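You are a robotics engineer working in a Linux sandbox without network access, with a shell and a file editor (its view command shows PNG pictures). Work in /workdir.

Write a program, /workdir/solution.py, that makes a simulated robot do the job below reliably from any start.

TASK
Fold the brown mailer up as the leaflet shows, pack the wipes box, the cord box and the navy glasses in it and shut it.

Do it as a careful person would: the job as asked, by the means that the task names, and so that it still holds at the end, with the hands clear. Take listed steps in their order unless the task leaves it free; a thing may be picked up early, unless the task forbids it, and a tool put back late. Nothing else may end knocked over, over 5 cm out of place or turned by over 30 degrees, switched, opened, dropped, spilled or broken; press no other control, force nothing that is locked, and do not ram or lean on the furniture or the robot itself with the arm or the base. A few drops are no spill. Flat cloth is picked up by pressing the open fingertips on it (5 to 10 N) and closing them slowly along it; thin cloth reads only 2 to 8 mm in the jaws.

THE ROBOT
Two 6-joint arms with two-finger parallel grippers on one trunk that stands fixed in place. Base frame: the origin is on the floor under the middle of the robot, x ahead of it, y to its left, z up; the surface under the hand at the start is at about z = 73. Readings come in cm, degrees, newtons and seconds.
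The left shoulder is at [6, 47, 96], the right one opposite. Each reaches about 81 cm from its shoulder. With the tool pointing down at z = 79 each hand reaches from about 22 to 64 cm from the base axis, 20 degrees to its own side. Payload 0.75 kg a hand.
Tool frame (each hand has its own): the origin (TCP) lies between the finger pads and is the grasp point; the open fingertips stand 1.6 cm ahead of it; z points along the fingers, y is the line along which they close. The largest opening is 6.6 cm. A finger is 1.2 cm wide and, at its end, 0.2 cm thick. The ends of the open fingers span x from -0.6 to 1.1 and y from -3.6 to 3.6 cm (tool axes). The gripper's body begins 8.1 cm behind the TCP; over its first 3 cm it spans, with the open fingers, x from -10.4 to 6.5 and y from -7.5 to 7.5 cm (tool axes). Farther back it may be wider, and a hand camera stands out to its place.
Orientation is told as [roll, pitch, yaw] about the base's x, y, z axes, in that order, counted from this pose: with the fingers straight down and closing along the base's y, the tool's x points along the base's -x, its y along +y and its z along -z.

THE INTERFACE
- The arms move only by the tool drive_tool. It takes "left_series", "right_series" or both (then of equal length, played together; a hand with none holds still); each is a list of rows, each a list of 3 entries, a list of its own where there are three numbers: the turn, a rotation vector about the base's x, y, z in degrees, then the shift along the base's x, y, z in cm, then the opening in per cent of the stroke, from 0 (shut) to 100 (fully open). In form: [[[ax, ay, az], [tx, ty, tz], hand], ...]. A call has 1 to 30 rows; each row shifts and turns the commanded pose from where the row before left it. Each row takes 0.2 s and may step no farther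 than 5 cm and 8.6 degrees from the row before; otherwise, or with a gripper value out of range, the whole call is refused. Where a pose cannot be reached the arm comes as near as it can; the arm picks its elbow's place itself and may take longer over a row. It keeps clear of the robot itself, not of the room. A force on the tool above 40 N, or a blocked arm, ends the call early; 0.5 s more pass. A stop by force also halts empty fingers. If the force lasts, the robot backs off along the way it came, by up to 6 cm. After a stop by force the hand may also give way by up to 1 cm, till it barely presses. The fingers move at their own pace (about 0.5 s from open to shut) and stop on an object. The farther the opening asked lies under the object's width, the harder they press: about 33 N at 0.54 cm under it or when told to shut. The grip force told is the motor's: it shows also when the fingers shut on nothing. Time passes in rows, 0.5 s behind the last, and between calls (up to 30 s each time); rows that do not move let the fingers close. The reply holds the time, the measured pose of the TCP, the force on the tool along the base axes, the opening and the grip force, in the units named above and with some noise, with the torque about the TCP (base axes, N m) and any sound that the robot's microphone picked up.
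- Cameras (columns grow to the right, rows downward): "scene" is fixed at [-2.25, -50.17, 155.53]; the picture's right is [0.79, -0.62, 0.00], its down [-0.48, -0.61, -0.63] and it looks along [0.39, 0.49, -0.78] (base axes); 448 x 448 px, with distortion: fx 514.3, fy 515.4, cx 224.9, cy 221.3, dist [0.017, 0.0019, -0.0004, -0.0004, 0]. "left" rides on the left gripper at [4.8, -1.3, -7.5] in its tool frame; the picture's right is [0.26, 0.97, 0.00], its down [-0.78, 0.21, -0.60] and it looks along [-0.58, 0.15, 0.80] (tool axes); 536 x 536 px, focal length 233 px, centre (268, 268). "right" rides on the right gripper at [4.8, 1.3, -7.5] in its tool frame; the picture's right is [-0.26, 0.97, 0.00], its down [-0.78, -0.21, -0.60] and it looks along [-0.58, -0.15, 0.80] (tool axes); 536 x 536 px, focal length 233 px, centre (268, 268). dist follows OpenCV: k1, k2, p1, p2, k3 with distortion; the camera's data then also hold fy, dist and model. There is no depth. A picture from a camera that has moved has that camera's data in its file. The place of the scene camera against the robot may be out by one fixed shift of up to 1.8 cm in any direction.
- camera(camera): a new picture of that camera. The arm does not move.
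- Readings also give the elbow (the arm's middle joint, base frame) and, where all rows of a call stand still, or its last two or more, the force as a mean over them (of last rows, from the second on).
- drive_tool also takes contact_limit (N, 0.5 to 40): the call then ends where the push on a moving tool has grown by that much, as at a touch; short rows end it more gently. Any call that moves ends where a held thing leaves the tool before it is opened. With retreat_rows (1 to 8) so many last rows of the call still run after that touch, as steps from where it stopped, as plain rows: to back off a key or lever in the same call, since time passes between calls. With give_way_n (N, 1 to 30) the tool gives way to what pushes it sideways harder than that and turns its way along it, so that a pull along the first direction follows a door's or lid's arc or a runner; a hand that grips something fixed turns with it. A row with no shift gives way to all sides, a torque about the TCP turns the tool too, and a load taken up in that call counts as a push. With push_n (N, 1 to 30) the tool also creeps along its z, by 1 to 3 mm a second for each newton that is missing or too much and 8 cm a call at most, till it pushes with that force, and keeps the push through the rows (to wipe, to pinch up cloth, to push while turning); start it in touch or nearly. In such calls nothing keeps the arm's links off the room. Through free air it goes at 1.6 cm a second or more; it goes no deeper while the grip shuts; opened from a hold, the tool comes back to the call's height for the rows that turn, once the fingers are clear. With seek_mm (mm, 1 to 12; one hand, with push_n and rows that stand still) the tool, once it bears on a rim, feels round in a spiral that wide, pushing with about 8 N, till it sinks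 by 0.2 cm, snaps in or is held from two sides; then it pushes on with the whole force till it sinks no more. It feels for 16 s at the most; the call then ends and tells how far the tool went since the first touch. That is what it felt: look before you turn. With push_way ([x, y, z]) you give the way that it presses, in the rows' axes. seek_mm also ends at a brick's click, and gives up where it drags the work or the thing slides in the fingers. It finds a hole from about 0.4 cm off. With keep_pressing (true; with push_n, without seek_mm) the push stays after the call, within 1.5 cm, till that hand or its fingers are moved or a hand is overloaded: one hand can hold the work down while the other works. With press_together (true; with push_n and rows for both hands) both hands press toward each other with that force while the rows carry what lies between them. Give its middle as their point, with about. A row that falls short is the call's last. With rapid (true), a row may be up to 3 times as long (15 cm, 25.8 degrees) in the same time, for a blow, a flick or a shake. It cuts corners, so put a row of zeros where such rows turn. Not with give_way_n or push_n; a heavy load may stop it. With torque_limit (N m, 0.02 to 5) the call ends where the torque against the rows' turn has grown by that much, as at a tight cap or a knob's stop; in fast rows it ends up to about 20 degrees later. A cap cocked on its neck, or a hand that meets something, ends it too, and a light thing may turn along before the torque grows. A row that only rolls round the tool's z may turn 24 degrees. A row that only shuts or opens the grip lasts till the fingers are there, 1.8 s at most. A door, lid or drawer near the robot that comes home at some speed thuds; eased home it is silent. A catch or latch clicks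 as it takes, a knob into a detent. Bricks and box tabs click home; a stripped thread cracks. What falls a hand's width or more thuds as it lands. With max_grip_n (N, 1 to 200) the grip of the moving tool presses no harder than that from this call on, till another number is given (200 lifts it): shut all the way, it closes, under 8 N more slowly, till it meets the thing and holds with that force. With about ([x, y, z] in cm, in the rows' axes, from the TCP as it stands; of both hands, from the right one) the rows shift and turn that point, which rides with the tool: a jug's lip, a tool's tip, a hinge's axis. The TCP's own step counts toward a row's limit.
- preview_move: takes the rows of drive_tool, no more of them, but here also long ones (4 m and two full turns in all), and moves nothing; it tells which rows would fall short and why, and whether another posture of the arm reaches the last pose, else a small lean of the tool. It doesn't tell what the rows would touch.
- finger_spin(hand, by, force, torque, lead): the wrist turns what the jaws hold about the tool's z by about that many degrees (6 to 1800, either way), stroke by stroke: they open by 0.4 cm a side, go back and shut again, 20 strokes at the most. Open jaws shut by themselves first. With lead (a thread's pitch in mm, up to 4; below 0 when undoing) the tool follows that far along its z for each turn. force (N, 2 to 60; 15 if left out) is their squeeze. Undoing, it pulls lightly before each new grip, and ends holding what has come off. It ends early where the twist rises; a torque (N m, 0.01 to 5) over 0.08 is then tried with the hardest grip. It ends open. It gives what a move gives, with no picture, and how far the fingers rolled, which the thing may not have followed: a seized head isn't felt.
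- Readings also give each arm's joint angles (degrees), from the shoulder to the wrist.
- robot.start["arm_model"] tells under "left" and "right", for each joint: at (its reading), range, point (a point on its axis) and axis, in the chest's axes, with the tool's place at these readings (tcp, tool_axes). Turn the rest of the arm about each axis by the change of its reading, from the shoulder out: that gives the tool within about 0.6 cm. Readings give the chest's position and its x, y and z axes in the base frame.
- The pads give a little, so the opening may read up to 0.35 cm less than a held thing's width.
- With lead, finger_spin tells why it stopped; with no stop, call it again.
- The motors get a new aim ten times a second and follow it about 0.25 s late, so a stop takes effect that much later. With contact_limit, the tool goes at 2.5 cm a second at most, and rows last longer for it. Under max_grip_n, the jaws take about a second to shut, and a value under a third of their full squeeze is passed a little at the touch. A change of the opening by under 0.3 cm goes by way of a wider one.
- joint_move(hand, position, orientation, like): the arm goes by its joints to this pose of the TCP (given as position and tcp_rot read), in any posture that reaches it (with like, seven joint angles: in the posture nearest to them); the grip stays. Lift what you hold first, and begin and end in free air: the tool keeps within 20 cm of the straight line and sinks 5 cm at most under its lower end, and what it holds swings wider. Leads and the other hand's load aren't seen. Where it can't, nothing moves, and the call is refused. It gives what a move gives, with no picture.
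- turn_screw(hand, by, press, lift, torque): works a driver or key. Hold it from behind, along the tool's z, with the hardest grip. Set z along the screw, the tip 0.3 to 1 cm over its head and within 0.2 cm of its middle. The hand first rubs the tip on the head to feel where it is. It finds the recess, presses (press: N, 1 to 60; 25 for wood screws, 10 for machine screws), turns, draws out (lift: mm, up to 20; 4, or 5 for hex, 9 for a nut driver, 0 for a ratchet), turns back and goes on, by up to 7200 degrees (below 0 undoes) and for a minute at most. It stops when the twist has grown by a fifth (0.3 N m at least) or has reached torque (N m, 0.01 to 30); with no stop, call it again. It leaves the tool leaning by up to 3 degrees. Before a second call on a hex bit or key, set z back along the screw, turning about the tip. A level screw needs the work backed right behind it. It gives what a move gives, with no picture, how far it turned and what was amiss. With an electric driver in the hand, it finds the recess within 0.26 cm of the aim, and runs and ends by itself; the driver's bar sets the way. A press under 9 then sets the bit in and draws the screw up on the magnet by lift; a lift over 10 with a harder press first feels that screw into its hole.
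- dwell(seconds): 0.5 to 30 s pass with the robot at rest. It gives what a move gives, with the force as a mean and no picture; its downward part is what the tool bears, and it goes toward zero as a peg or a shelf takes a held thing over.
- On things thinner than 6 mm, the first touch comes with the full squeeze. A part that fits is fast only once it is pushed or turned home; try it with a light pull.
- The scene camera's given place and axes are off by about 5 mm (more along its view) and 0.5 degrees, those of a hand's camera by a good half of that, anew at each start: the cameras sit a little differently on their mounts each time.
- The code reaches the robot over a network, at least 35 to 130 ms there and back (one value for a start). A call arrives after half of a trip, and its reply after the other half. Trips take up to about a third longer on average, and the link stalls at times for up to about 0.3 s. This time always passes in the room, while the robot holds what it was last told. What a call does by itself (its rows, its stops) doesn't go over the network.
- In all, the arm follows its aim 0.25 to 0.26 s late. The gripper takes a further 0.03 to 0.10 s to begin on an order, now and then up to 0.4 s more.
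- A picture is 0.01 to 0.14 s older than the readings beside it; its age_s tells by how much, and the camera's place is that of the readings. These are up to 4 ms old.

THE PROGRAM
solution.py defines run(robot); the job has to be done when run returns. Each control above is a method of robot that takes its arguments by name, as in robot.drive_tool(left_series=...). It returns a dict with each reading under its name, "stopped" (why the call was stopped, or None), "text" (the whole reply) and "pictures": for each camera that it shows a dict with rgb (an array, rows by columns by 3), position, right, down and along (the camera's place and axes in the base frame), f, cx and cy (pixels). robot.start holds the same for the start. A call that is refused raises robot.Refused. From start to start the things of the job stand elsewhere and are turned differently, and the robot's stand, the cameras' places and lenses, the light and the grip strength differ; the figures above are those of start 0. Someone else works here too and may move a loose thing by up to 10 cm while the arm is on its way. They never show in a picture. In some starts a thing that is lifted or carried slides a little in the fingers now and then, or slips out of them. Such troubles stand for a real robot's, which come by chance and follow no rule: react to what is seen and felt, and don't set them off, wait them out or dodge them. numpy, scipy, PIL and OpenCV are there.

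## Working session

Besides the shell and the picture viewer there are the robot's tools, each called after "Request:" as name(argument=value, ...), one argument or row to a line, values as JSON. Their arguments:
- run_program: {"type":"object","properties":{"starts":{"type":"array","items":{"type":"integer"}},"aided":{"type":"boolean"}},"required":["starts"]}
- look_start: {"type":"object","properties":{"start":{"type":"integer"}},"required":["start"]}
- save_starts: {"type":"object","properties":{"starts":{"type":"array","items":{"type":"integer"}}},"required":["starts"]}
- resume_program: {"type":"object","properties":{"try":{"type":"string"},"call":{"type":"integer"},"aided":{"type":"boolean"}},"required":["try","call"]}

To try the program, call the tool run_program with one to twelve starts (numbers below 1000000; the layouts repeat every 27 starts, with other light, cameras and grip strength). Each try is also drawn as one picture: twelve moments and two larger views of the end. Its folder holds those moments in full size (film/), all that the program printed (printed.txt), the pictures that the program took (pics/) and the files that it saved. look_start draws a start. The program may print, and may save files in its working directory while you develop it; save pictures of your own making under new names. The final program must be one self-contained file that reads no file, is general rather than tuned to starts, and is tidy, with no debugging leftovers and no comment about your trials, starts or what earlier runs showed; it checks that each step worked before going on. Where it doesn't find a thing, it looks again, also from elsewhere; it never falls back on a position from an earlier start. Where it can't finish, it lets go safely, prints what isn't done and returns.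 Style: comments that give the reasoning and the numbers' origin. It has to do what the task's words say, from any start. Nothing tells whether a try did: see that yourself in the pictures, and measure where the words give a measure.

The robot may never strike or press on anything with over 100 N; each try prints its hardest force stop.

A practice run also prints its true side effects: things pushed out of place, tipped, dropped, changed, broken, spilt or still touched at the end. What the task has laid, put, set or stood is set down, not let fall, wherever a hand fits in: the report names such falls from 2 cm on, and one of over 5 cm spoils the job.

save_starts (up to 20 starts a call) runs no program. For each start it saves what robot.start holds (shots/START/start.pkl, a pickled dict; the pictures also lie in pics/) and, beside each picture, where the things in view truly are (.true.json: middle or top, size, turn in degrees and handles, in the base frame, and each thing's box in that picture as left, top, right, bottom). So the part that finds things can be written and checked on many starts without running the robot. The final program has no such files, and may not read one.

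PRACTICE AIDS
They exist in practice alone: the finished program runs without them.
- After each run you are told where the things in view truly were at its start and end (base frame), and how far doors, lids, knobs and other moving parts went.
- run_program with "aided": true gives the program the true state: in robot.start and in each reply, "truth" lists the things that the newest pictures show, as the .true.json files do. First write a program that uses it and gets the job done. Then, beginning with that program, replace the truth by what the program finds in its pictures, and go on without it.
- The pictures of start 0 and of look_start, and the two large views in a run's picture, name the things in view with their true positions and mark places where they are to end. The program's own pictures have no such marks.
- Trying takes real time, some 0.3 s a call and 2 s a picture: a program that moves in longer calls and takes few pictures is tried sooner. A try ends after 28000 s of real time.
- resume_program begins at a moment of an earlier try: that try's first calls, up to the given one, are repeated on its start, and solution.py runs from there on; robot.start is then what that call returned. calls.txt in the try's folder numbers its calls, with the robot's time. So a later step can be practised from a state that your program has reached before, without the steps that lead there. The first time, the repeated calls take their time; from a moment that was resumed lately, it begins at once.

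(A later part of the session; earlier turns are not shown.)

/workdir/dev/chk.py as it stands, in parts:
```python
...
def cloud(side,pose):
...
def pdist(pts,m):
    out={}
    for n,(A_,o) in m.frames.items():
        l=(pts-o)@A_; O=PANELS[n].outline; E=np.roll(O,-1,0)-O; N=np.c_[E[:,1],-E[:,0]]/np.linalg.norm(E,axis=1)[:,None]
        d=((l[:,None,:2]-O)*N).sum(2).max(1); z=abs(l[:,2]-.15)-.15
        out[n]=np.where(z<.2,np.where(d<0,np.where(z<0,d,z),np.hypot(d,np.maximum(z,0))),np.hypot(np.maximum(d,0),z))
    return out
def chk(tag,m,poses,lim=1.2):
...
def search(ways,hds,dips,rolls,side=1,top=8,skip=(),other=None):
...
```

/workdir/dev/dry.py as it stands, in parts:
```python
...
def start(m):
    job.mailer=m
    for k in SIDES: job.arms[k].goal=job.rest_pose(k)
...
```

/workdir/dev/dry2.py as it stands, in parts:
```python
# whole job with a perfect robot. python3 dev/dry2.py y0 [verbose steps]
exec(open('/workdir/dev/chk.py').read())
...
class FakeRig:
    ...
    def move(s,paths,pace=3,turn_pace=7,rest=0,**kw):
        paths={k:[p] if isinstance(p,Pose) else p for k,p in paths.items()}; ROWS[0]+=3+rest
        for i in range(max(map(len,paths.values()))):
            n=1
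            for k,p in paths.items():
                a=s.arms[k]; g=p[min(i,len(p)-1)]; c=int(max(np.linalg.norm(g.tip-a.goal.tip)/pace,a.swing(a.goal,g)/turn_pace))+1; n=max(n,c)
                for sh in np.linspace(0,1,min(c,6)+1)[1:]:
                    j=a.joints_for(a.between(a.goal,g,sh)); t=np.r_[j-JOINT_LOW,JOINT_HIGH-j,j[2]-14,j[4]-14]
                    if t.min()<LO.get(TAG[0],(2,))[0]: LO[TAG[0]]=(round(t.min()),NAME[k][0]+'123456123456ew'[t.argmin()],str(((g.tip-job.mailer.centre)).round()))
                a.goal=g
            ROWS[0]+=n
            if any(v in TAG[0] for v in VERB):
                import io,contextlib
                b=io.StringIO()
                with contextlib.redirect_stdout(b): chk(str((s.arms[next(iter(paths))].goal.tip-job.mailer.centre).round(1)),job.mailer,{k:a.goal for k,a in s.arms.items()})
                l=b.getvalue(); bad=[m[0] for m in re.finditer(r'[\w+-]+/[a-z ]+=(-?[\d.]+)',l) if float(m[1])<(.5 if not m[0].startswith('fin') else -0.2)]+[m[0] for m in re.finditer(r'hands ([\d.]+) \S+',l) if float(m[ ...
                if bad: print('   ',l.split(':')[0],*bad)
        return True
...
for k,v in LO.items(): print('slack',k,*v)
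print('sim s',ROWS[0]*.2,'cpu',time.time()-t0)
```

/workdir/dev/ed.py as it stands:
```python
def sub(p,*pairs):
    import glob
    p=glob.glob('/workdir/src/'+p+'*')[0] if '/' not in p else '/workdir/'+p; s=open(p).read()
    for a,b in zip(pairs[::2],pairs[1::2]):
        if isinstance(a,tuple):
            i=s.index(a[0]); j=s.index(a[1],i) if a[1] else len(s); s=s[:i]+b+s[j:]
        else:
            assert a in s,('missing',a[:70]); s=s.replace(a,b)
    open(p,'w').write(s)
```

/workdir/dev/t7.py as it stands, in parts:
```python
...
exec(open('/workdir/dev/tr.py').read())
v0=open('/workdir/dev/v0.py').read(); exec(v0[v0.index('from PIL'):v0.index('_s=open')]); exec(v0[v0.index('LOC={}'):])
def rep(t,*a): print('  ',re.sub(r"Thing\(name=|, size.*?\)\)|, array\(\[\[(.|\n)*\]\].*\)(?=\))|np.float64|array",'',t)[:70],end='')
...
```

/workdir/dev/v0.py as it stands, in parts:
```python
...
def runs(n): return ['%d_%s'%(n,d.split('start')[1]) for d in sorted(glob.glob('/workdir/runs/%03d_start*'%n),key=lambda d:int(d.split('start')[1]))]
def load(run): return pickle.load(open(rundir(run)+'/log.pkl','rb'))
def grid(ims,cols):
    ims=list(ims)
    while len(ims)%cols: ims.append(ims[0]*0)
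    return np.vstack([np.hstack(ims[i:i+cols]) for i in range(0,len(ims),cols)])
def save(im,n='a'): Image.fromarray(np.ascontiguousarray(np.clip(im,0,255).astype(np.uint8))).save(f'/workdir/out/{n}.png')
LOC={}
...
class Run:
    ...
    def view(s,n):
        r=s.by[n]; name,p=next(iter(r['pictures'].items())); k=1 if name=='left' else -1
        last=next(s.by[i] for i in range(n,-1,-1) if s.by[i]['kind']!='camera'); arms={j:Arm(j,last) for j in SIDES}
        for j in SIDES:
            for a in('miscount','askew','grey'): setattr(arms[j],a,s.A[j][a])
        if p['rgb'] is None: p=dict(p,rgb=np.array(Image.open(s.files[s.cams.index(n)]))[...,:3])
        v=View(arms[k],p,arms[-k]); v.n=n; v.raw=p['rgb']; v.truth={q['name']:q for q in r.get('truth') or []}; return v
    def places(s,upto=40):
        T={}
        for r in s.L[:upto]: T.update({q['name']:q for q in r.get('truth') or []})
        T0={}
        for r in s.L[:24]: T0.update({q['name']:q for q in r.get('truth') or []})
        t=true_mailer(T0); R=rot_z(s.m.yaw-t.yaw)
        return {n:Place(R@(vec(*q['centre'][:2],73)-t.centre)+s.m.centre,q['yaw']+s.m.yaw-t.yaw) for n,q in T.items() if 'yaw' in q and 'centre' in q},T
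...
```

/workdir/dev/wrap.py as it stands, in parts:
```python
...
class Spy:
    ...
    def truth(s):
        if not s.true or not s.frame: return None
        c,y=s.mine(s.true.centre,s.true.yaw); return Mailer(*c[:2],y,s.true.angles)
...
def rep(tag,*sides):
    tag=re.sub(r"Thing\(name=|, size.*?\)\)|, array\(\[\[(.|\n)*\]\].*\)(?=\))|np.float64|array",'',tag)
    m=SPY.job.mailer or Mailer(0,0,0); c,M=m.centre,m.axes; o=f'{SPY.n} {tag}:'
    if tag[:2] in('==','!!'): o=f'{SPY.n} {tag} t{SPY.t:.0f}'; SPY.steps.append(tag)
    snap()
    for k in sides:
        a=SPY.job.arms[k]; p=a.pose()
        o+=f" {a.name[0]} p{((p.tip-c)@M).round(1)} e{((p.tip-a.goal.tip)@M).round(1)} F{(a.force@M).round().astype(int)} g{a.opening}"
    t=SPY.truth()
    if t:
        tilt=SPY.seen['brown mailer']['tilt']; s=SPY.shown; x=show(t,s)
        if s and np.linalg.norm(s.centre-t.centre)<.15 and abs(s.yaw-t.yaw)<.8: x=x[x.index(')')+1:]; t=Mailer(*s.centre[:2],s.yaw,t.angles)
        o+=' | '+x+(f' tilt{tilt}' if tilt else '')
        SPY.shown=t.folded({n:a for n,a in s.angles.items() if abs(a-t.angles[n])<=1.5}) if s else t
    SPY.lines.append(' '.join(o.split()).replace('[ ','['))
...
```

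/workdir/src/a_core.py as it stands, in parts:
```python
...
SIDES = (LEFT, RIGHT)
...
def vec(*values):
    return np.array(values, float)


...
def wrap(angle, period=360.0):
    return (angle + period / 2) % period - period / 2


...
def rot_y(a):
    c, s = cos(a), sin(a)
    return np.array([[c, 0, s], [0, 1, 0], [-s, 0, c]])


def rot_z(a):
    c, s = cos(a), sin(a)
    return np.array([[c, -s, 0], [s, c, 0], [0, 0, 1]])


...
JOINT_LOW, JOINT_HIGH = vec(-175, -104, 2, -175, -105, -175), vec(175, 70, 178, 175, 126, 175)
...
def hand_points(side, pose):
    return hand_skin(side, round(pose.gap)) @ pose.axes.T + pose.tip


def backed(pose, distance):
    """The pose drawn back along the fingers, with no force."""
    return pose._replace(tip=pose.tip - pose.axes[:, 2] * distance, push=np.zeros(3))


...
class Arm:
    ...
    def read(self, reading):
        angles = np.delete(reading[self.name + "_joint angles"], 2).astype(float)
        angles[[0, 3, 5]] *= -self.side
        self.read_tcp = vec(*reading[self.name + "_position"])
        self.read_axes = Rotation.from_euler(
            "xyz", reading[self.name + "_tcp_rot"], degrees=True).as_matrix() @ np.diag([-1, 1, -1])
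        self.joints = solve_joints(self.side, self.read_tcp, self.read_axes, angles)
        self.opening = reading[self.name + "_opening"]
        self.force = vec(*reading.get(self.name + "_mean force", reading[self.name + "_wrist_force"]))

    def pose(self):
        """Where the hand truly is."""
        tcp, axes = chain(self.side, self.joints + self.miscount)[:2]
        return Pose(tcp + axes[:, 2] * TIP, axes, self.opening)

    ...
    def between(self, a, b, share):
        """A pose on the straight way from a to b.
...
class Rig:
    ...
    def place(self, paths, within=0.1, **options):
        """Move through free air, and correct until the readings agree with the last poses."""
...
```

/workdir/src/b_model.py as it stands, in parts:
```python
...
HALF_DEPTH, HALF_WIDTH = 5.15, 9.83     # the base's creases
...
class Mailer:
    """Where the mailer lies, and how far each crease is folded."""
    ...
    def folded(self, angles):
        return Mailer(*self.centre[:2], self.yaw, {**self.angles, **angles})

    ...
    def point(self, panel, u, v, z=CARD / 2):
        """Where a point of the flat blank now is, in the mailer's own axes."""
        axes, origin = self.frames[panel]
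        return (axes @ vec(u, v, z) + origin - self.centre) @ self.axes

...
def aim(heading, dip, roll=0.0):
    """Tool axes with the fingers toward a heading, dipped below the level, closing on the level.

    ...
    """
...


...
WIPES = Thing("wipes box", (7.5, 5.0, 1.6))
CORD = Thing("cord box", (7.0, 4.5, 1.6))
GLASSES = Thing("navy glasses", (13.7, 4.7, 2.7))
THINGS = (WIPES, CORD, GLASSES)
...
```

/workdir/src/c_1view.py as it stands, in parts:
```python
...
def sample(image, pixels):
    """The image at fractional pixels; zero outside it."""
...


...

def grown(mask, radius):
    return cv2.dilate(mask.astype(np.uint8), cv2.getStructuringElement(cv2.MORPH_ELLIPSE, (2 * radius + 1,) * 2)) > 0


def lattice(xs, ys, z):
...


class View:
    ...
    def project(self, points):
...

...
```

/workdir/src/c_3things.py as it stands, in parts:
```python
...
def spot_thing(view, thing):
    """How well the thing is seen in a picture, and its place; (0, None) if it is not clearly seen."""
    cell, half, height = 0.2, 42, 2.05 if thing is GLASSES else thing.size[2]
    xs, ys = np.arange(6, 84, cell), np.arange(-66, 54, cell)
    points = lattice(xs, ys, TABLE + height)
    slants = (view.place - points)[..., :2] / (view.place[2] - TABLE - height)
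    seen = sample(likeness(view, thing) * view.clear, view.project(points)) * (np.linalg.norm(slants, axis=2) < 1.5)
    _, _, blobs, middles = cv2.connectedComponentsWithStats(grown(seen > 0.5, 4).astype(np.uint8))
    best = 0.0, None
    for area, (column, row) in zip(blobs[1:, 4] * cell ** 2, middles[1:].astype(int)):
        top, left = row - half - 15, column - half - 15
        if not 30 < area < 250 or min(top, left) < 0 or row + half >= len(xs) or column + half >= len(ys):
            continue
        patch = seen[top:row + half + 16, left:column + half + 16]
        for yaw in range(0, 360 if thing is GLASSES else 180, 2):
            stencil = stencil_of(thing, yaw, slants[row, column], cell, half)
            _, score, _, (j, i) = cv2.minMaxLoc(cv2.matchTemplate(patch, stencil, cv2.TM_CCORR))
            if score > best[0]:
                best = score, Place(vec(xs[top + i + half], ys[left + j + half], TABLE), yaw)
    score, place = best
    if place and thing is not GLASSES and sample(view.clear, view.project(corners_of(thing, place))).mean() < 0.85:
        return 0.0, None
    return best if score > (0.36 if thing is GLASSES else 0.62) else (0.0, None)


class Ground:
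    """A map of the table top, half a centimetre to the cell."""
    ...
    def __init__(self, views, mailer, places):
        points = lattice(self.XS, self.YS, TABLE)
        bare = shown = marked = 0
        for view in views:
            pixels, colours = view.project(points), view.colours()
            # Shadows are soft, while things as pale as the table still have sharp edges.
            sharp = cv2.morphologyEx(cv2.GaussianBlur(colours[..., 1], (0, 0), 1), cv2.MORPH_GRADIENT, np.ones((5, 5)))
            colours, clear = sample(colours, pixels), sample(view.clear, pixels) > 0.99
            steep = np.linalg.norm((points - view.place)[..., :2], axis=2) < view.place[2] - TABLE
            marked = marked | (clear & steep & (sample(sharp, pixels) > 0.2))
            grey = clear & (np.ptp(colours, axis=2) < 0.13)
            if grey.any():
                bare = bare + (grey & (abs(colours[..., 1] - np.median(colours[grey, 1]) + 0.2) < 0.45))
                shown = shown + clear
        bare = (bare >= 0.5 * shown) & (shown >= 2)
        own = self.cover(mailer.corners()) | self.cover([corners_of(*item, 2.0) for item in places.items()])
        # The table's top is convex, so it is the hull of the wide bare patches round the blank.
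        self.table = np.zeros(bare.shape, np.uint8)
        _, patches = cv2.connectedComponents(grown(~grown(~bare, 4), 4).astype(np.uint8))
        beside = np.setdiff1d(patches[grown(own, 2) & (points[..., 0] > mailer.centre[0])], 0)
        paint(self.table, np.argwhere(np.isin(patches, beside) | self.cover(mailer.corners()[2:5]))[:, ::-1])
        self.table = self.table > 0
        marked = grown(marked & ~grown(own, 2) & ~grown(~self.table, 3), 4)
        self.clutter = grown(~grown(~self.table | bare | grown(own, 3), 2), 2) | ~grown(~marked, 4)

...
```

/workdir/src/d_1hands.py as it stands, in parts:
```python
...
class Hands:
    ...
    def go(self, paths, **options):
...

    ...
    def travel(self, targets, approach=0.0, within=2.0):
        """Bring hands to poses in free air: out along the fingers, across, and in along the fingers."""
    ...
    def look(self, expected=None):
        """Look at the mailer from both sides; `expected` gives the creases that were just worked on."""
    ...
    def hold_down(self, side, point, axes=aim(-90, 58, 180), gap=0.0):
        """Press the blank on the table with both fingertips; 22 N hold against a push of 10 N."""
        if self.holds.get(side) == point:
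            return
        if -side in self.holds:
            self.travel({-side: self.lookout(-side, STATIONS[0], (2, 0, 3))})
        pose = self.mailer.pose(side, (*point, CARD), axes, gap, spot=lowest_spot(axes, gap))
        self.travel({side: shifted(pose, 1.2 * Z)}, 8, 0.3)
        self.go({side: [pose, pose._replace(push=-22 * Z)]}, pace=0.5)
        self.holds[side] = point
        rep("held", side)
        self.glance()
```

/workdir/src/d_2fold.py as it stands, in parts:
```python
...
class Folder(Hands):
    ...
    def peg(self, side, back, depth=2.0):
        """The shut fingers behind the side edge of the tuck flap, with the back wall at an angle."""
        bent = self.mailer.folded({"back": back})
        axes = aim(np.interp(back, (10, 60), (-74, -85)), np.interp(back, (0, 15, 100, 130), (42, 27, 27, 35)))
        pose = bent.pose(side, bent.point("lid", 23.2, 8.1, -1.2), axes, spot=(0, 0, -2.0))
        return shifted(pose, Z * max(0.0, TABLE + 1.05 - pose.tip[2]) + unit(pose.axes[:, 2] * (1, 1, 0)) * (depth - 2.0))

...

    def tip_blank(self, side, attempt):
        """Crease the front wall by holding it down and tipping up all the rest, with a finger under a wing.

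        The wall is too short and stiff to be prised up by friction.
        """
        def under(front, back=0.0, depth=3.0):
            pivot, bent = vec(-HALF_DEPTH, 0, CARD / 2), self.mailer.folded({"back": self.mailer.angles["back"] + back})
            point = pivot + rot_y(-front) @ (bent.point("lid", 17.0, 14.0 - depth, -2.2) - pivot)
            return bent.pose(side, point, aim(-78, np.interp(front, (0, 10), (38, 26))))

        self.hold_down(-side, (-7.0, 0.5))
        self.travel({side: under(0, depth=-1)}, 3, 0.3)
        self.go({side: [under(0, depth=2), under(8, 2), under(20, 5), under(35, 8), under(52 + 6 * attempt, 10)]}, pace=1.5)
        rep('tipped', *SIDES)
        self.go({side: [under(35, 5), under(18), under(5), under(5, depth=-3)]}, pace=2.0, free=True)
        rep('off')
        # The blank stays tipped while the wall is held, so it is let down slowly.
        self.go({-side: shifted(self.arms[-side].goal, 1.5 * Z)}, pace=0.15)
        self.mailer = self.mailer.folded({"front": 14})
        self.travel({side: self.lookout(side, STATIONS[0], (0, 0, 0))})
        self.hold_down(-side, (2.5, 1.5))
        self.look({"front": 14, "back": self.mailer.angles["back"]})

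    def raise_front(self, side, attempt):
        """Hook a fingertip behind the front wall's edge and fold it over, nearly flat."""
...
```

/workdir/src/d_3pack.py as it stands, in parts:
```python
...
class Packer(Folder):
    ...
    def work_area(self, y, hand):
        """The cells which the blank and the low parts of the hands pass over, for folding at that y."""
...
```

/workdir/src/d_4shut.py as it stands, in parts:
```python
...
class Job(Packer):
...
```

View /workdir/out/a.png

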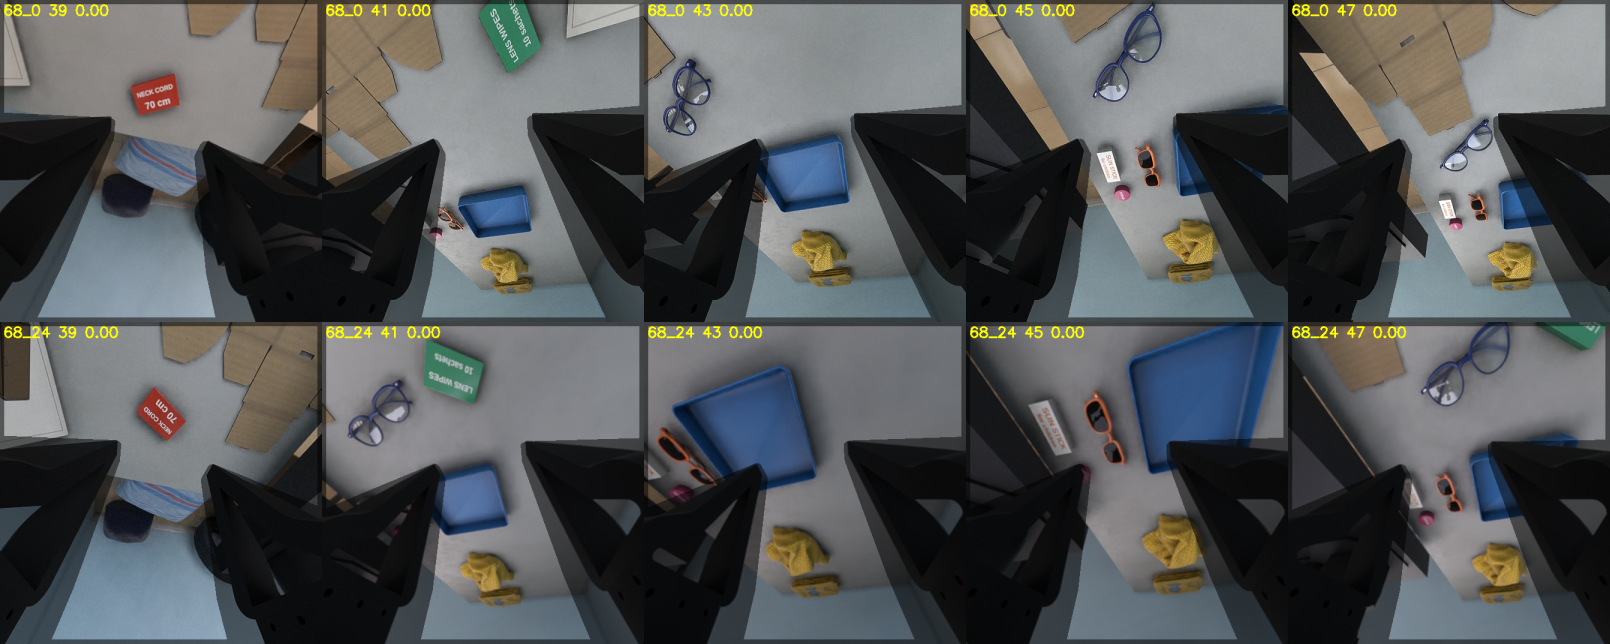

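```bash
cd /workdir && cat > dev/t8.py <<'E'
exec(open('/workdir/dev/v0.py').read())
src=open('/workdir/src/c_3things.py').read().replace("    score, place = best\n","    score, place = best; print(best, blobs[1:,4]*cell**2); LOC.update(locals())\n")
exec(src)
ims=[]
for name,n in (('68_0',39),('68_24',39),('68_0',49)):
    R=Run(name); v=R.view(n); spot_thing(v,CORD); ims.append(LOC['seen']*255); print(v.place, v.truth.get('cord box'))
save(np.vstack(ims))
E
python3 dev/t8.py
```

```text
(0.5453046560287476, Place(foot=array([46.8, 19.4, 73. ]), yaw=28)) [ 6.88 53.44]
[47.26 14.14 98.63] {'name': 'cord box', 'centre': [47.1, 19.2, 73.8], 'size': [7.0, 4.5, 1.6], 'yaw': -152.0, 'tilt': 0, 'foot_top_z': [73.0, 74.6]}
(0.5770346522331238, Place(foot=array([41.8, 28.6, 73. ]), yaw=152)) [52.28]
[43.25 23.59 98.91] {'name': 'cord box', 'centre': [42.2, 28.0, 73.8], 'size': [7.0, 4.5, 1.6], 'yaw': -29.0, 'tilt': 0, 'foot_top_z': [73.0, 74.6]}
(0.6411521434783936, Place(foot=array([46.6, 19.4, 73. ]), yaw=28)) [54.16]
[54.14 15.79 98.83] {'name': 'cord box', 'centre': [47.1, 19.2, 73.8], 'size': [7.0, 4.5, 1.6], 'yaw': -152.0, 'tilt': 0, 'foot_top_z': [73.0, 74.6]}
```

```bash
cd /workdir && python3 - <<'E'
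exec(open('dev/ed.py').read())
sub('c_3',"""    _, _, blobs, middles""","""    if thing is not GLASSES:
        seen = cv2.morphologyEx(seen, cv2.MORPH_CLOSE, disc(5))     # fills in the white print
    _, _, blobs, middles""","else 0.62)","else 0.75)")
sub('c_1',"""def grown(mask, radius):
    return cv2.dilate(mask.astype(np.uint8), cv2.getStructuringElement(cv2.MORPH_ELLIPSE, (2 * radius + 1,) * 2)) > 0""","""def disc(radius):
    return cv2.getStructuringElement(cv2.MORPH_ELLIPSE, (2 * radius + 1,) * 2)


def grown(mask, radius):
    return cv2.dilate(mask.astype(np.uint8), disc(radius)) > 0""")
E
cat > dev/t8.py <<'E'
exec(open('/workdir/dev/v0.py').read())
src=open('/workdir/src/c_3things.py').read().replace("    score, place = best\n","    score, place = best; LOC.update(locals())\n")
exec(src)
from multiprocessing import Pool
def one(name):
    R=Run(name); out=[]; t,m=R.frame
    for n in [n for n in R.cams if n<52]:
        v=R.view(n)
        for th in THINGS:
            s,p=spot_thing(v,th); s0,p0=LOC['best']; q=v.truth.get(th.name)
            if p0 is None: continue
            if q:
                c=rot_z(m[2]-t[2])@(vec(*q['centre'][:2],73)-vec(*t[:2],73))+vec(*m[:2],73); e=np.linalg.norm(p0.foot-c); a=wrap(p0.yaw-q['yaw']-m[2]+t[2],180)
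            else: e=a=99
            out.append((name,n,th.name,s0,p is not None,e,a))
    return out
res=sum(Pool(2).map(one,runs(68)),[])
for th in THINGS:
    r=[x for x in res if x[2]==th.name]; ok=[x for x in r if x[4]]
    print(th.name,len(r),len(ok),'score',np.percentile([x[3] for x in ok],[0,10,50,100]),'err',np.percentile([x[5] for x in ok],[50,90,100]),'yaw',np.percentile([abs(x[6]) for x in ok],[50,90,100]))
    print('  bad accepted',[(x[0],x[1],round(x[3],2),round(x[5],1),round(x[6])) for x in ok if x[5]>.8 or abs(x[6])>6])
    print('  good rejected',sorted(round(x[3],2) for x in r if not x[4] and x[5]<.8))
E
time python3 dev/t8.py 2>&1 | sed 's/np.float64//g'
```

```text
wipes box 39 23 score [0.76 0.84 0.89 0.95] err [0.25 0.44 0.51] yaw [1.54 3.6  5.71]
  bad accepted []
  good rejected [0.54, 0.56, 0.67, 0.67, 0.71, 0.82, 0.82, 0.86]
cord box 60 31 score [0.82 0.85 0.87 0.92] err [0.25 0.31 0.55] yaw [1.29 4.92 6.  ]
  bad accepted []
  good rejected [0.58, 0.73, 0.75, 0.77, 0.78, 0.83]
navy glasses 80 45 score [0.39 0.41 0.51 0.64] err [0.17 0.24 0.4 ] yaw [0.92 1.25 1.46]
  bad accepted []
  good rejected [0.25, 0.28, 0.28, 0.33, 0.33, 0.34]
real	0m20.189s
user	0m33.278s
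sys	0m1.443s
```

```bash
cd /workdir && cat > dev/t9.py <<'E'
exec(open('/workdir/dev/v0.py').read())
exec(''.join(open(f).read() for f in sorted(glob.glob('/workdir/src/d_*.py'))))
from multiprocessing import Pool
def one(name):
    R=Run(name); views=[R.view(n) for n in R.cams if n<=37]; places={}
    for th in THINGS:
        p=next((place for view in views[::-1] if (place := spot_thing(view, th)[1])), None)
        if p: places[th]=p
    g=Ground(views,R.m,places); P=lattice(np.arange(10,80,.25),np.arange(-60,55,.25),73.)
    acc=0;w=0
    for v in views:
        px=v.project(P); c=sample(v.clear,px)*((P-v.place)@v.axes[:,2]>1)/(1+(np.linalg.norm((P-v.place)[...,:2],axis=2)/(v.place[2]-73))**2)**12; acc=acc+sample(v.rgb,px)*c[...,None]; w=w+c
    im=(acc/(w[...,None]+1e-30)).astype(np.uint8).copy()
    def draw(mask,col):
        cs,_=cv2.findContours(cv2.resize(mask.astype(np.uint8),None,fx=2,fy=2),cv2.RETR_LIST,cv2.CHAIN_APPROX_NONE); cv2.drawContours(im,cs,-1,col,1)
    draw(g.table,(0,255,0)); draw(g.clutter,(255,0,255))
    j=Job.__new__(Job); j.mailer=R.m; j.ground=g
    m=re.search(r'spot \((.*?), (.*?)\)',open(R.d+'/rep.txt').read())
    if m: draw(j.work_area(int(m[1]),int(m[2])),(255,255,0))
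    return im[::-1,::-1]
save(grid(Pool(2).map(one,runs(int(sys.argv[1]))),3))
E
time python3 dev/t9.py 68
```

```text
real	0m6.512s
user	0m10.499s
sys	0m0.899s
```

View /workdir/out/a.png

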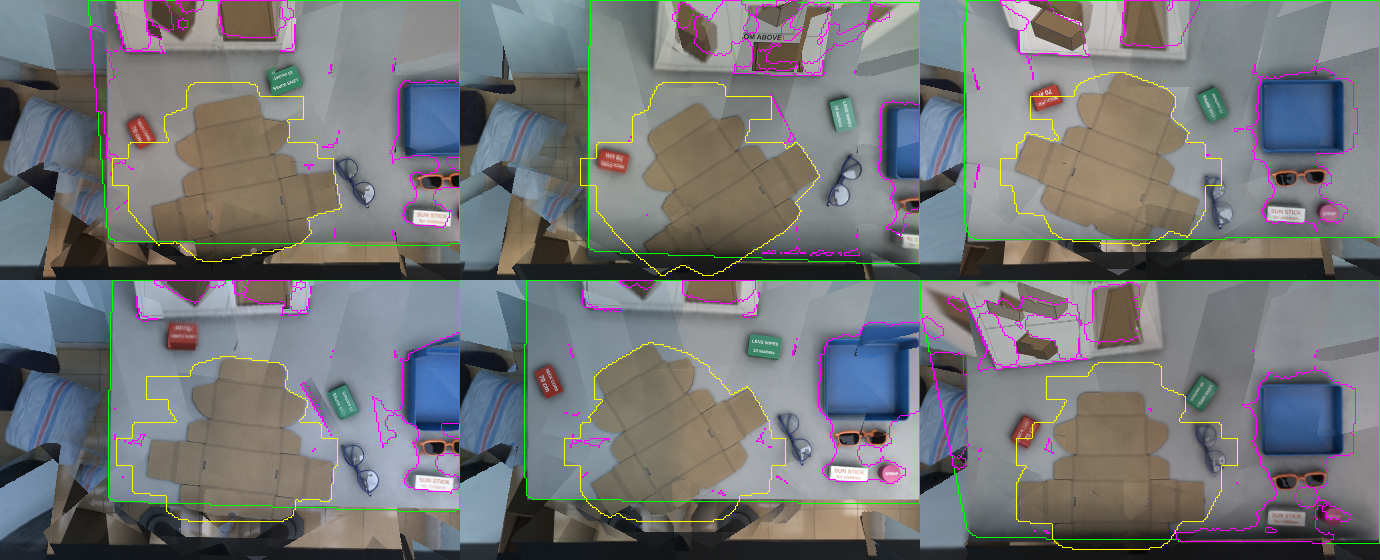

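```bash
cd /workdir && python3 - <<'E'
exec(open('dev/ed.py').read())
sub('c_3',"marked = marked | (clear & steep & (sample(sharp, pixels) > 0.2))","marked = marked + (clear & steep) * (grown(clear & (sample(sharp, pixels) > 0.2), 2) - 0.55)",
"""        marked = grown(marked & ~grown(own, 2) & ~grown(~self.table, 3), 4)
        self.clutter = grown(~grown(~self.table | bare | grown(own, 3), 2), 2) | ~grown(~marked, 4)""",
"""        marked = ~grown(~grown((marked > 0) & ~grown(own, 4) & ~grown(~self.table, 4), 3), 4)
        self.clutter = grown(~grown(~self.table | (bare & ~marked) | grown(own, 3), 2), 2)""")
E
time python3 dev/t9.py 68
```

```text
real	0m6.192s
user	0m10.273s
sys	0m0.716s
```

View /workdir/out/a.png

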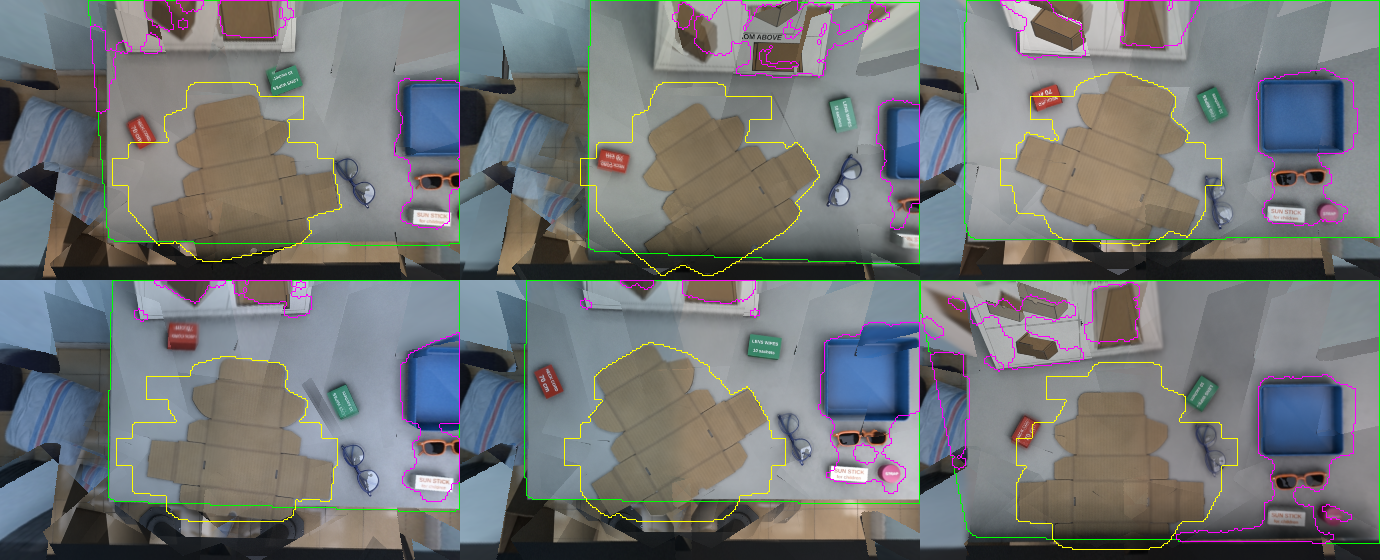

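```bash
cd /workdir && python3 - <<'E'
import json,glob
names={}
for s in range(27):
    T={}
    for f in glob.glob(f'shots/{s}/pics/*.true.json'):
        d=json.load(open(f)); d=d if isinstance(d,list) else d.get('things',d)
        for q in d: T[q['name']]=q
    for n in T: names[n]=names.get(n,0)+1
    for n,q in T.items():
        if 'leaf' in n or 'sheet' in n: print(s,q)
print({k:v for k,v in names.items() if 'mailer' not in k})
E
python3 - <<'E'
exec(open('/workdir/dev/v0.py').read())
N=set()
for r in runs(68):
    for l in load(r): N|={q['name'] for q in l.get('truth') or []}
print([n for n in N if 'mailer' not in n])
ims=[np.array(Image.open(glob.glob(f'/workdir/shots/{s}/pics/*scene.png')[0]))[...,:3] for s in (3,24,9)]
save(grid(ims,3))
E
```

```text
{'wipes box': 27, 'cord box': 26, 'navy glasses': 27, 'navy glasses right temple': 23, 'navy glasses left temple': 19, 'orange sunglasses': 2, 'strap tin': 1, 'sun stick': 1, 'blue tray': 1}
['leaflet', 'navy glasses right temple', 'navy glasses left temple', 'blue tray', 'wipes box', 'navy glasses', 'orange sunglasses', 'sun stick', 'cord box', 'strap tin']
```

View /workdir/out/a.png

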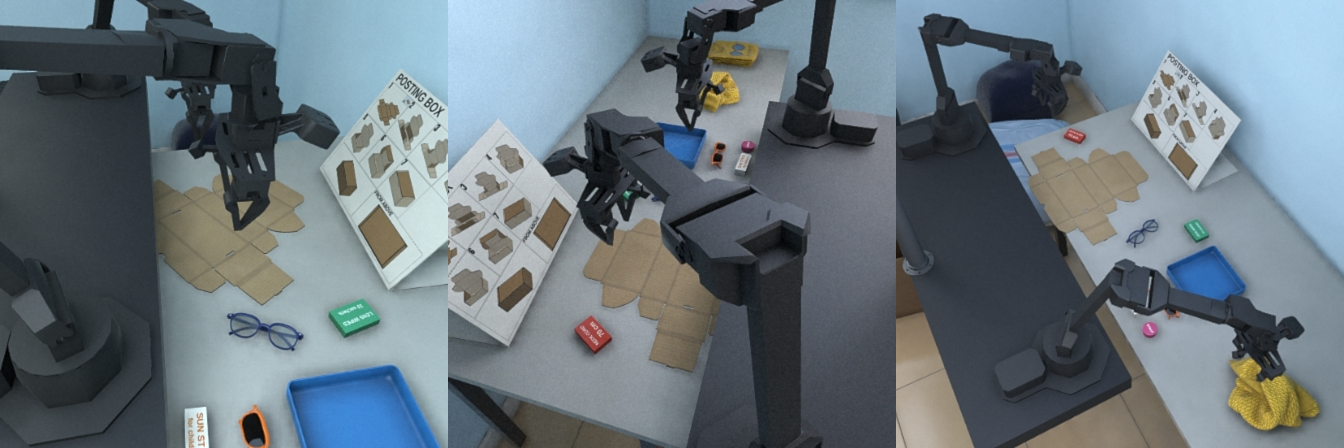

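```bash
cd /workdir && python3 - <<'E'
exec(open('/workdir/dev/v0.py').read())
done=set()
for r in runs(68)+runs(67)+runs(66):
    L=load(r); m=[q for q in L[0]['truth'] if q['name']=='brown mailer']
    for l in L:
        q=[q for q in l.get('truth') or [] if q['name']=='leaflet']
        if q and r.split('_')[1] not in done: done.add(r.split('_')[1]); print(r,q[0],m and m[0]['centre'])
E
```

```text
68_0 {'name': 'leaflet', 'centre': [76.5, 1.7, 86.3], 'size': [42.0, 19.3, 26.5], 'yaw': -90.0, 'tilt': 0, 'foot_top_z': [73.0, 99.5]} [28.3, -6.7, 73.1]
68_3 {'name': 'leaflet', 'centre': [71.0, -14.3, 86.3], 'size': [42.0, 19.3, 26.5], 'yaw': -91.0, 'tilt': 0, 'foot_top_z': [73.0, 99.5]} [27.5, -12.6, 73.1]
68_6 {'name': 'leaflet', 'centre': [74.4, 8.1, 86.3], 'size': [42.0, 19.3, 26.5], 'yaw': -93.0, 'tilt': 0, 'foot_top_z': [73.0, 99.5]} [33.1, 7.9, 73.1]
68_24 {'name': 'leaflet', 'centre': [69.6, 15.3, 86.3], 'size': [42.0, 19.3, 26.5], 'yaw': -84.0, 'tilt': 0, 'foot_top_z': [73.0, 99.5]} [24.7, 6.8, 73.1]
```

```bash
cd /workdir && cat > dev/t10.py <<'E'
exec(open('/workdir/dev/v0.py').read())
ims=[]
for s in range(27):
    st=pickle.load(open(f'/workdir/shots/{s}/start.pkl','rb')); P=lattice(np.arange(14,84,.4),np.arange(-52,48,.4),73.); acc=0; w=0
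    for n,p in st['pictures'].items():
        A=np.column_stack([p[k] for k in('right','down','along')]); q=(P-p['position'])@A; px=p['f']*q[...,:2]/np.maximum(q[...,2:],.01)+(p['cx'],p['cy'])
        c=sample(p['rgb'].astype(np.float32),px); k=(c.max(2)>85)*(10 if n=='scene' else 1)+1e-6; acc=acc+c*k[...,None]; w=w+k
    im=(acc/w[...,None]).astype(np.uint8)[::-1,::-1].copy(); r=int((84-60)/.4); im[r,::3]=(255,0,0); cv2.putText(im,str(s),(3,170),0,.6,(255,255,0),2); ims.append(im)
save(grid(ims,6))
E
python3 dev/t10.py
```

```text
(no output)
```

View /workdir/out/a.png

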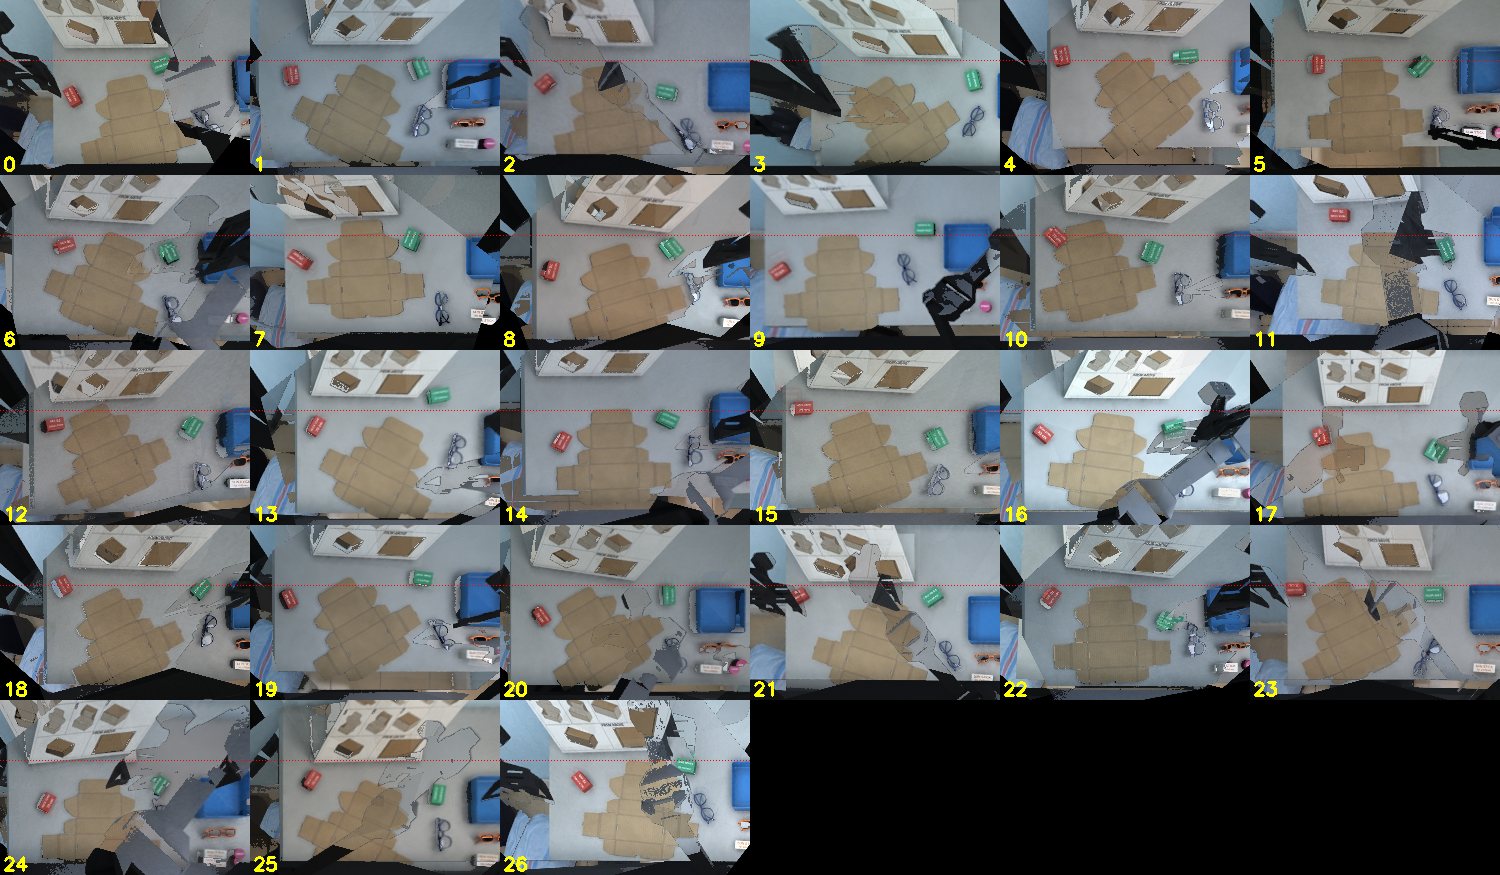

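```bash
cd /workdir && cat > /tmp/s.py <<'E'
exec(open('/workdir/dev/chk.py').read())
res=[]
for hd,dip,off,u in itertools.product((-80,-90,-100),(26,30,34,38),(2.5,3.2,4),(17,18.5)):
    worst=9; sl=99; fx=0
    for y,(b,l) in itertools.product((0,7),((20,11),(28,17))):
        m=Mailer(38.5,y,0,{'back':b,'lid':l})
        p=m.pose(1,m.point('lid',u,11.5,-off),aim(hd,dip)); pts,lab,q=cloud(1,p); pts=pts[lab!='fore']
        worst=min(worst,min(v.min() for v in pdist(pts,m).values()),(pts[:,2]-73).min()-1); sl=min(sl,(q-JOINT_LOW).min(),(JOINT_HIGH-q).min(),q[2]-14,q[4]-14); fx=max(fx,(pts[:,0]-.5*(pts[:,2]-73)).max())
    res.append((round(min(worst,sl/3),2),round(worst,1),round(sl),round(fx),hd,dip,off,u))
for r in sorted(res)[::-1][:14]: print(*r)
E
python3 /tmp/s.py
```

```text
0.01 0.0 5 63 -90 30 4 18.5
-0.0 -0.0 1 63 -100 34 4 17
-0.1 -0.1 1 63 -100 30 3.2 17
-0.12 0.1 0 64 -100 38 4 18.5
-0.12 -0.1 1 63 -100 34 3.2 18.5
-0.19 -0.2 2 63 -100 38 3.2 18.5
-0.2 -0.2 6 63 -90 34 4 18.5
-0.27 -0.3 2 63 -100 38 4 17
-0.28 -0.3 7 62 -90 34 4 17
-0.28 -0.3 -1 64 -100 26 2.5 18.5
-0.29 -0.3 1 63 -100 30 2.5 18.5
-0.32 -0.3 2 63 -100 34 2.5 18.5
-0.33 0.0 -1 64 -100 30 3.2 18.5
-0.34 -0.3 5 63 -90 26 3.2 18.5
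```

```bash
cd /workdir && python3 - <<'E'
exec(open('dev/ed.py').read())
sub('dev/dry2.py',"                a.goal=g\n","                    h=hand_points(k,a.between(a.goal,g,sh)); f=h[:,0]-.5*(h[:,2]-73); FX[TAG[0]]=max(FX.get(TAG[0],(0,)),(round(f.max(),1),str(h[f.argmax()].round())))\n                a.goal=g\n","LO={};","LO={}; FX={};","print('sim s'","print('fx',*[f'{k} {v[0]} {v[1]};' for k,v in FX.items() if v[0]>54])\nprint('sim s'")
E
python3 dev/dry2.py 3
```

```text
slack lift_lid(1,) 0 -3 lw [15.  8.  6.]
fx raise_back(1,) 0 57.4 [60. 20. 78.]; tip_blank(1,) 0 55.6 [60. 29. 82.]; crease_back(1,) 0 59.7 [64. 21. 82.]; press_back(1,) 0 54.6 [61. 35. 86.]; fold_ear(-1, 'back') 0 55.9 [ 60. -16.  81.]; fold_ear(1, 'back') 0 56.5 [60. 22. 80.]; pack('wipes box',) 0 57.3 [ 58. -22.  74.]; pack('cord box',) 0 64.3 [68. 29. 80.];
sim s 825.0 cpu 2.8157799243927
```

```bash
cd /workdir && cat > /tmp/s.py <<'E'
exec(open('/workdir/dev/chk.py').read())
res=[]
for hd,dip,roll,off,u in itertools.product((-70,-78,-86),(22,26,30),(0,-30,30),(1.4,2.0),(23.2,24.5)):
    worst=9; sl=99; fx=0
    for y,(b,l) in itertools.product((0,7),((22,12),(28,17))):
        m=Mailer(38.3,y,0,{'back':b,'lid':l})
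        p=m.pose(1,m.point('lid',u,8.1,-off),aim(hd,dip,roll),spot=(0,0,-2)); pts,lab,q=cloud(1,p); pts=pts[lab!='fore']
        worst=min(worst,min(v.min() for v in pdist(pts,m).values()),(pts[:,2]-73).min()-1); sl=min(sl,(q-JOINT_LOW).min(),(JOINT_HIGH-q).min(),q[2]-14,q[4]-14); fx=max(fx,(pts[:,0]-.5*(pts[:,2]-73)).max())
    res.append((round(min(worst,sl/3),2),round(worst,1),round(sl),round(fx),hd,dip,roll,off,u))
for r in sorted(res)[::-1][:14]: print(*r)
E
python3 /tmp/s.py; grep -n -A16 'def tip_blank' dev/d_job_06*.bak | head -40
```

```text
0.22 0.2 1 62 -86 22 30 2.0 23.2
0.18 0.2 2 62 -86 26 30 2.0 23.2
0.13 0.1 1 62 -86 30 30 2.0 24.5
0.12 0.1 3 62 -86 30 30 2.0 23.2
0.07 0.1 6 61 -78 22 30 2.0 23.2
0.07 0.1 5 62 -78 22 30 2.0 24.5
0.01 0.0 7 61 -78 26 30 2.0 23.2
0.01 0.0 6 62 -78 26 30 2.0 24.5
-0.04 0.2 0 63 -86 26 30 2.0 24.5
-0.06 -0.1 8 61 -78 30 30 2.0 23.2
-0.06 -0.1 7 62 -78 30 30 2.0 24.5
-0.07 -0.1 1 63 -86 22 -30 2.0 23.2
-0.13 -0.1 5 63 -78 22 -30 2.0 24.5
-0.14 -0.1 6 62 -78 22 -30 2.0 23.2
dev/d_job_060.bak:139:    def tip_blank(self, side=LEFT):
dev/d_job_060.bak-140-        self.hold_down(-side, (-7.0, 0.5))
dev/d_job_060.bak-141-        self.look()
dev/d_job_060.bak-142-        angle = self.mailer.angles["back"]
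dev/d_job_060.bak-143-        self.travel({side: self.peg(side, angle - 5, depth=-2)}, leave=3, approach=3)
dev/d_job_060.bak-144-        way = [(angle - 5, 0), (50, 5), (65, 12), (65, 25), (65, 40)]
dev/d_job_060.bak-145-        self.go({side: [self.peg(side, *angles) for angles in way]}, pace=1.5)
dev/d_job_060.bak-146-        rep('tipped', *SIDES)
dev/d_job_060.bak-147-        self.go({side: [self.peg(side, *angles) for angles in ((50, 30), (angle - 8, 12), (angle - 8, 12, -3))]},
dev/d_job_060.bak-148-                pace=2.0, free=True)
dev/d_job_060.bak-149-        rep('off')
dev/d_job_060.bak-150-
dev/d_job_060.bak-151-    def raise_front(self, side=LEFT):
dev/d_job_060.bak-152-        self.hold_down(-side, (2.5, 1.5))
dev/d_job_060.bak-153-        self.look()
dev/d_job_060.bak-154-        mailer, angle = self.mailer, self.mailer.angles["front"]
dev/d_job_060.bak-155-
--
dev/d_job_065.bak:139:    def tip_blank(self, side=LEFT):
dev/d_job_065.bak-140-        self.hold_down(-side, (-7.0, 0.5))
dev/d_job_065.bak-141-        self.look()
dev/d_job_065.bak-142-        angle = self.mailer.angles["back"]
dev/d_job_065.bak-143-        self.travel({side: self.peg(side, angle - 5, depth=-2)}, leave=3, approach=3)
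dev/d_job_065.bak-144-        way = [(angle - 5, 0), (50, 5), (65, 12), (65, 25), (65, 40)]
dev/d_job_065.bak-145-        self.go({side: [self.peg(side, *angles) for angles in way]}, pace=1.5)
dev/d_job_065.bak-146-        rep('tipped', *SIDES)
dev/d_job_065.bak-147-        self.go({side: [self.peg(side, *angles) for angles in ((50, 30), (angle - 8, 12), (angle - 8, 12, -3))]},
dev/d_job_065.bak-148-                pace=2.0, free=True)
dev/d_job_065.bak-149-        rep('off')
dev/d_job_065.bak-150-
dev/d_job_065.bak-151-    def raise_front(self, side=LEFT):
dev/d_job_065.bak-152-        self.hold_down(-side, (2.5, 1.5))
dev/d_job_065.bak-153-        self.look()
dev/d_job_065.bak-154-        mailer, angle = self.mailer, self.mailer.angles["front"]
dev/d_job_065.bak-155-
--
dev/d_job_066.bak:139:    def tip_blank(self, side=LEFT):
dev/d_job_066.bak-140-        self.hold_down(-side, (-7.0, 0.5))
dev/d_job_066.bak-141-        self.look()
dev/d_job_066.bak-142-        angle = self.mailer.angles["back"]
```

```bash
cd /workdir && python3 - <<'E'
exec(open('dev/ed.py').read())
sub('d_2',("    def tip_blank","        # The blank stays tipped"),'''    def tip_blank(self, side, attempt):
        """Crease the front wall by holding it down and pulling all the rest up by the tuck flap.

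        The wall is too short and stiff to be prised up by friction.
        """
        def round_tuck(back, lid, gap=5.5, front=0.0):
            heading, roll = (np.interp(back + lid, (40, 90), row) for row in ((-70, -90), (-35, 0)))
            point = self.mailer.folded({"back": back, "lid": lid}).point("lid", 23.5, 5.7, -gap / 7)
            return self.mailer.pose(side, point + 2 * HALF_DEPTH * (rot_y(-front) @ X - X), aim(heading, 24, roll), gap)

        self.hold_down(-side, (-7.0, 0.5))
        back, lid = self.mailer.angles["back"], self.mailer.angles["lid"]
        self.travel({side: round_tuck(back, lid)}, 6, 0.3)
        # Only with the lid upright can the arm lay its pads flat on the flap.
        self.go({side: [round_tuck(45, 20), round_tuck(66, 24)]}, pace=1.5)
        self.go({side: round_tuck(66, 24, 0.0)}, rest=3, max_grip_n=200)
        rep('pinched', side)
        self.go({side: [round_tuck(66, 24, 0.0, front) for front in (15, 30, 42 + 5 * attempt)]}, pace=1.0)
        rep('tipped', *SIDES)
        self.go({side: round_tuck(66, 24, 0.0, 15)}, pace=1.5)
        last = round_tuck(back + 15, lid, front=14)
        self.go({side: [round_tuck(66, 24, front=15)] * 3 + [last, backed(last, 6)]}, pace=1.5, free=True)
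        rep('off')
''',
'''        self.look({"front": 14, "back": self.mailer.angles["back"]})''','''        self.look({"front": 14, "back": back})''',
"axes = aim(np.interp(back, (10, 60), (-74, -85))","axes = aim(np.interp(back, (25, 60), (-72, -85))")
sub('d_1','''        self.holds[side] = point
''','''        # Friction adds to the reading, which has to keep well under the 40 N that stop the robot.
        excess = np.linalg.norm(self.arms[side].force) - 24
        if excess > 2:
            self.go({side: pose._replace(push=(min(excess, 6) - 22) * Z)})
        self.holds[side] = point
''')
E
python3 dev/dry2.py 0 tip_blank;python3 dev/dry2.py 7
```

```text
-- == tip_blank(1,) 0
-- held
-- pinched
-- tipped
-- off
-- held
slack lift_lid(1,) 0 -1 lw [15.  8.  6.]
fx raise_back(1,) 0 57.1 [60. 17. 78.]; tip_blank(1,) 0 56.2 [62. 11. 84.]; crease_back(1,) 0 58.9 [64. 18. 82.]; press_back(1,) 0 54.6 [61. 32. 86.]; fold_ear(-1, 'back') 0 55.9 [ 60. -19.  81.]; fold_ear(1, 'back') 0 56.5 [60. 19. 80.]; pack('wipes box',) 0 58.2 [ 62. -29.  81.]; pack('cord box',) 0 64.3 [68. 29. 80.];
sim s 827.2 cpu 8.314447402954102
slack lift_lid(1,) 0 -6 lw [15.  8.  6.]
slack raise_front(1,) 0 0 lw [3. 5. 3.]
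slack fold_ear(-1, 'back') 0 -1 lw [-0.  3.  0.]
slack fold_ear(1, 'back') 0 -1 lw [-0.  3.  0.]
slack lift_side(-1,) 0 -1 lw [-0.  3.  0.]
slack seat_side(-1,) 0 -1 lw [-0.  3.  0.]
fx raise_back(1,) 0 57.1 [60. 24. 78.]; tip_blank(1,) 0 56.2 [62. 18. 84.]; crease_back(1,) 0 58.9 [64. 25. 82.]; press_back(1,) 0 54.6 [61. 39. 86.]; fold_ear(-1, 'back') 0 55.9 [ 60. -12.  81.]; fold_ear(1, 'back') 0 56.5 [60. 26. 80.]; pack('wipes box',) 0 57.3 [ 58. -22.  74.]; pack('cord box',) 0 64.3 [68. 29. 80.];
sim s 829.8000000000001 cpu 3.048703908920288
```

```bash
cd /workdir && ./mk e50
```

```text
(no output)
```

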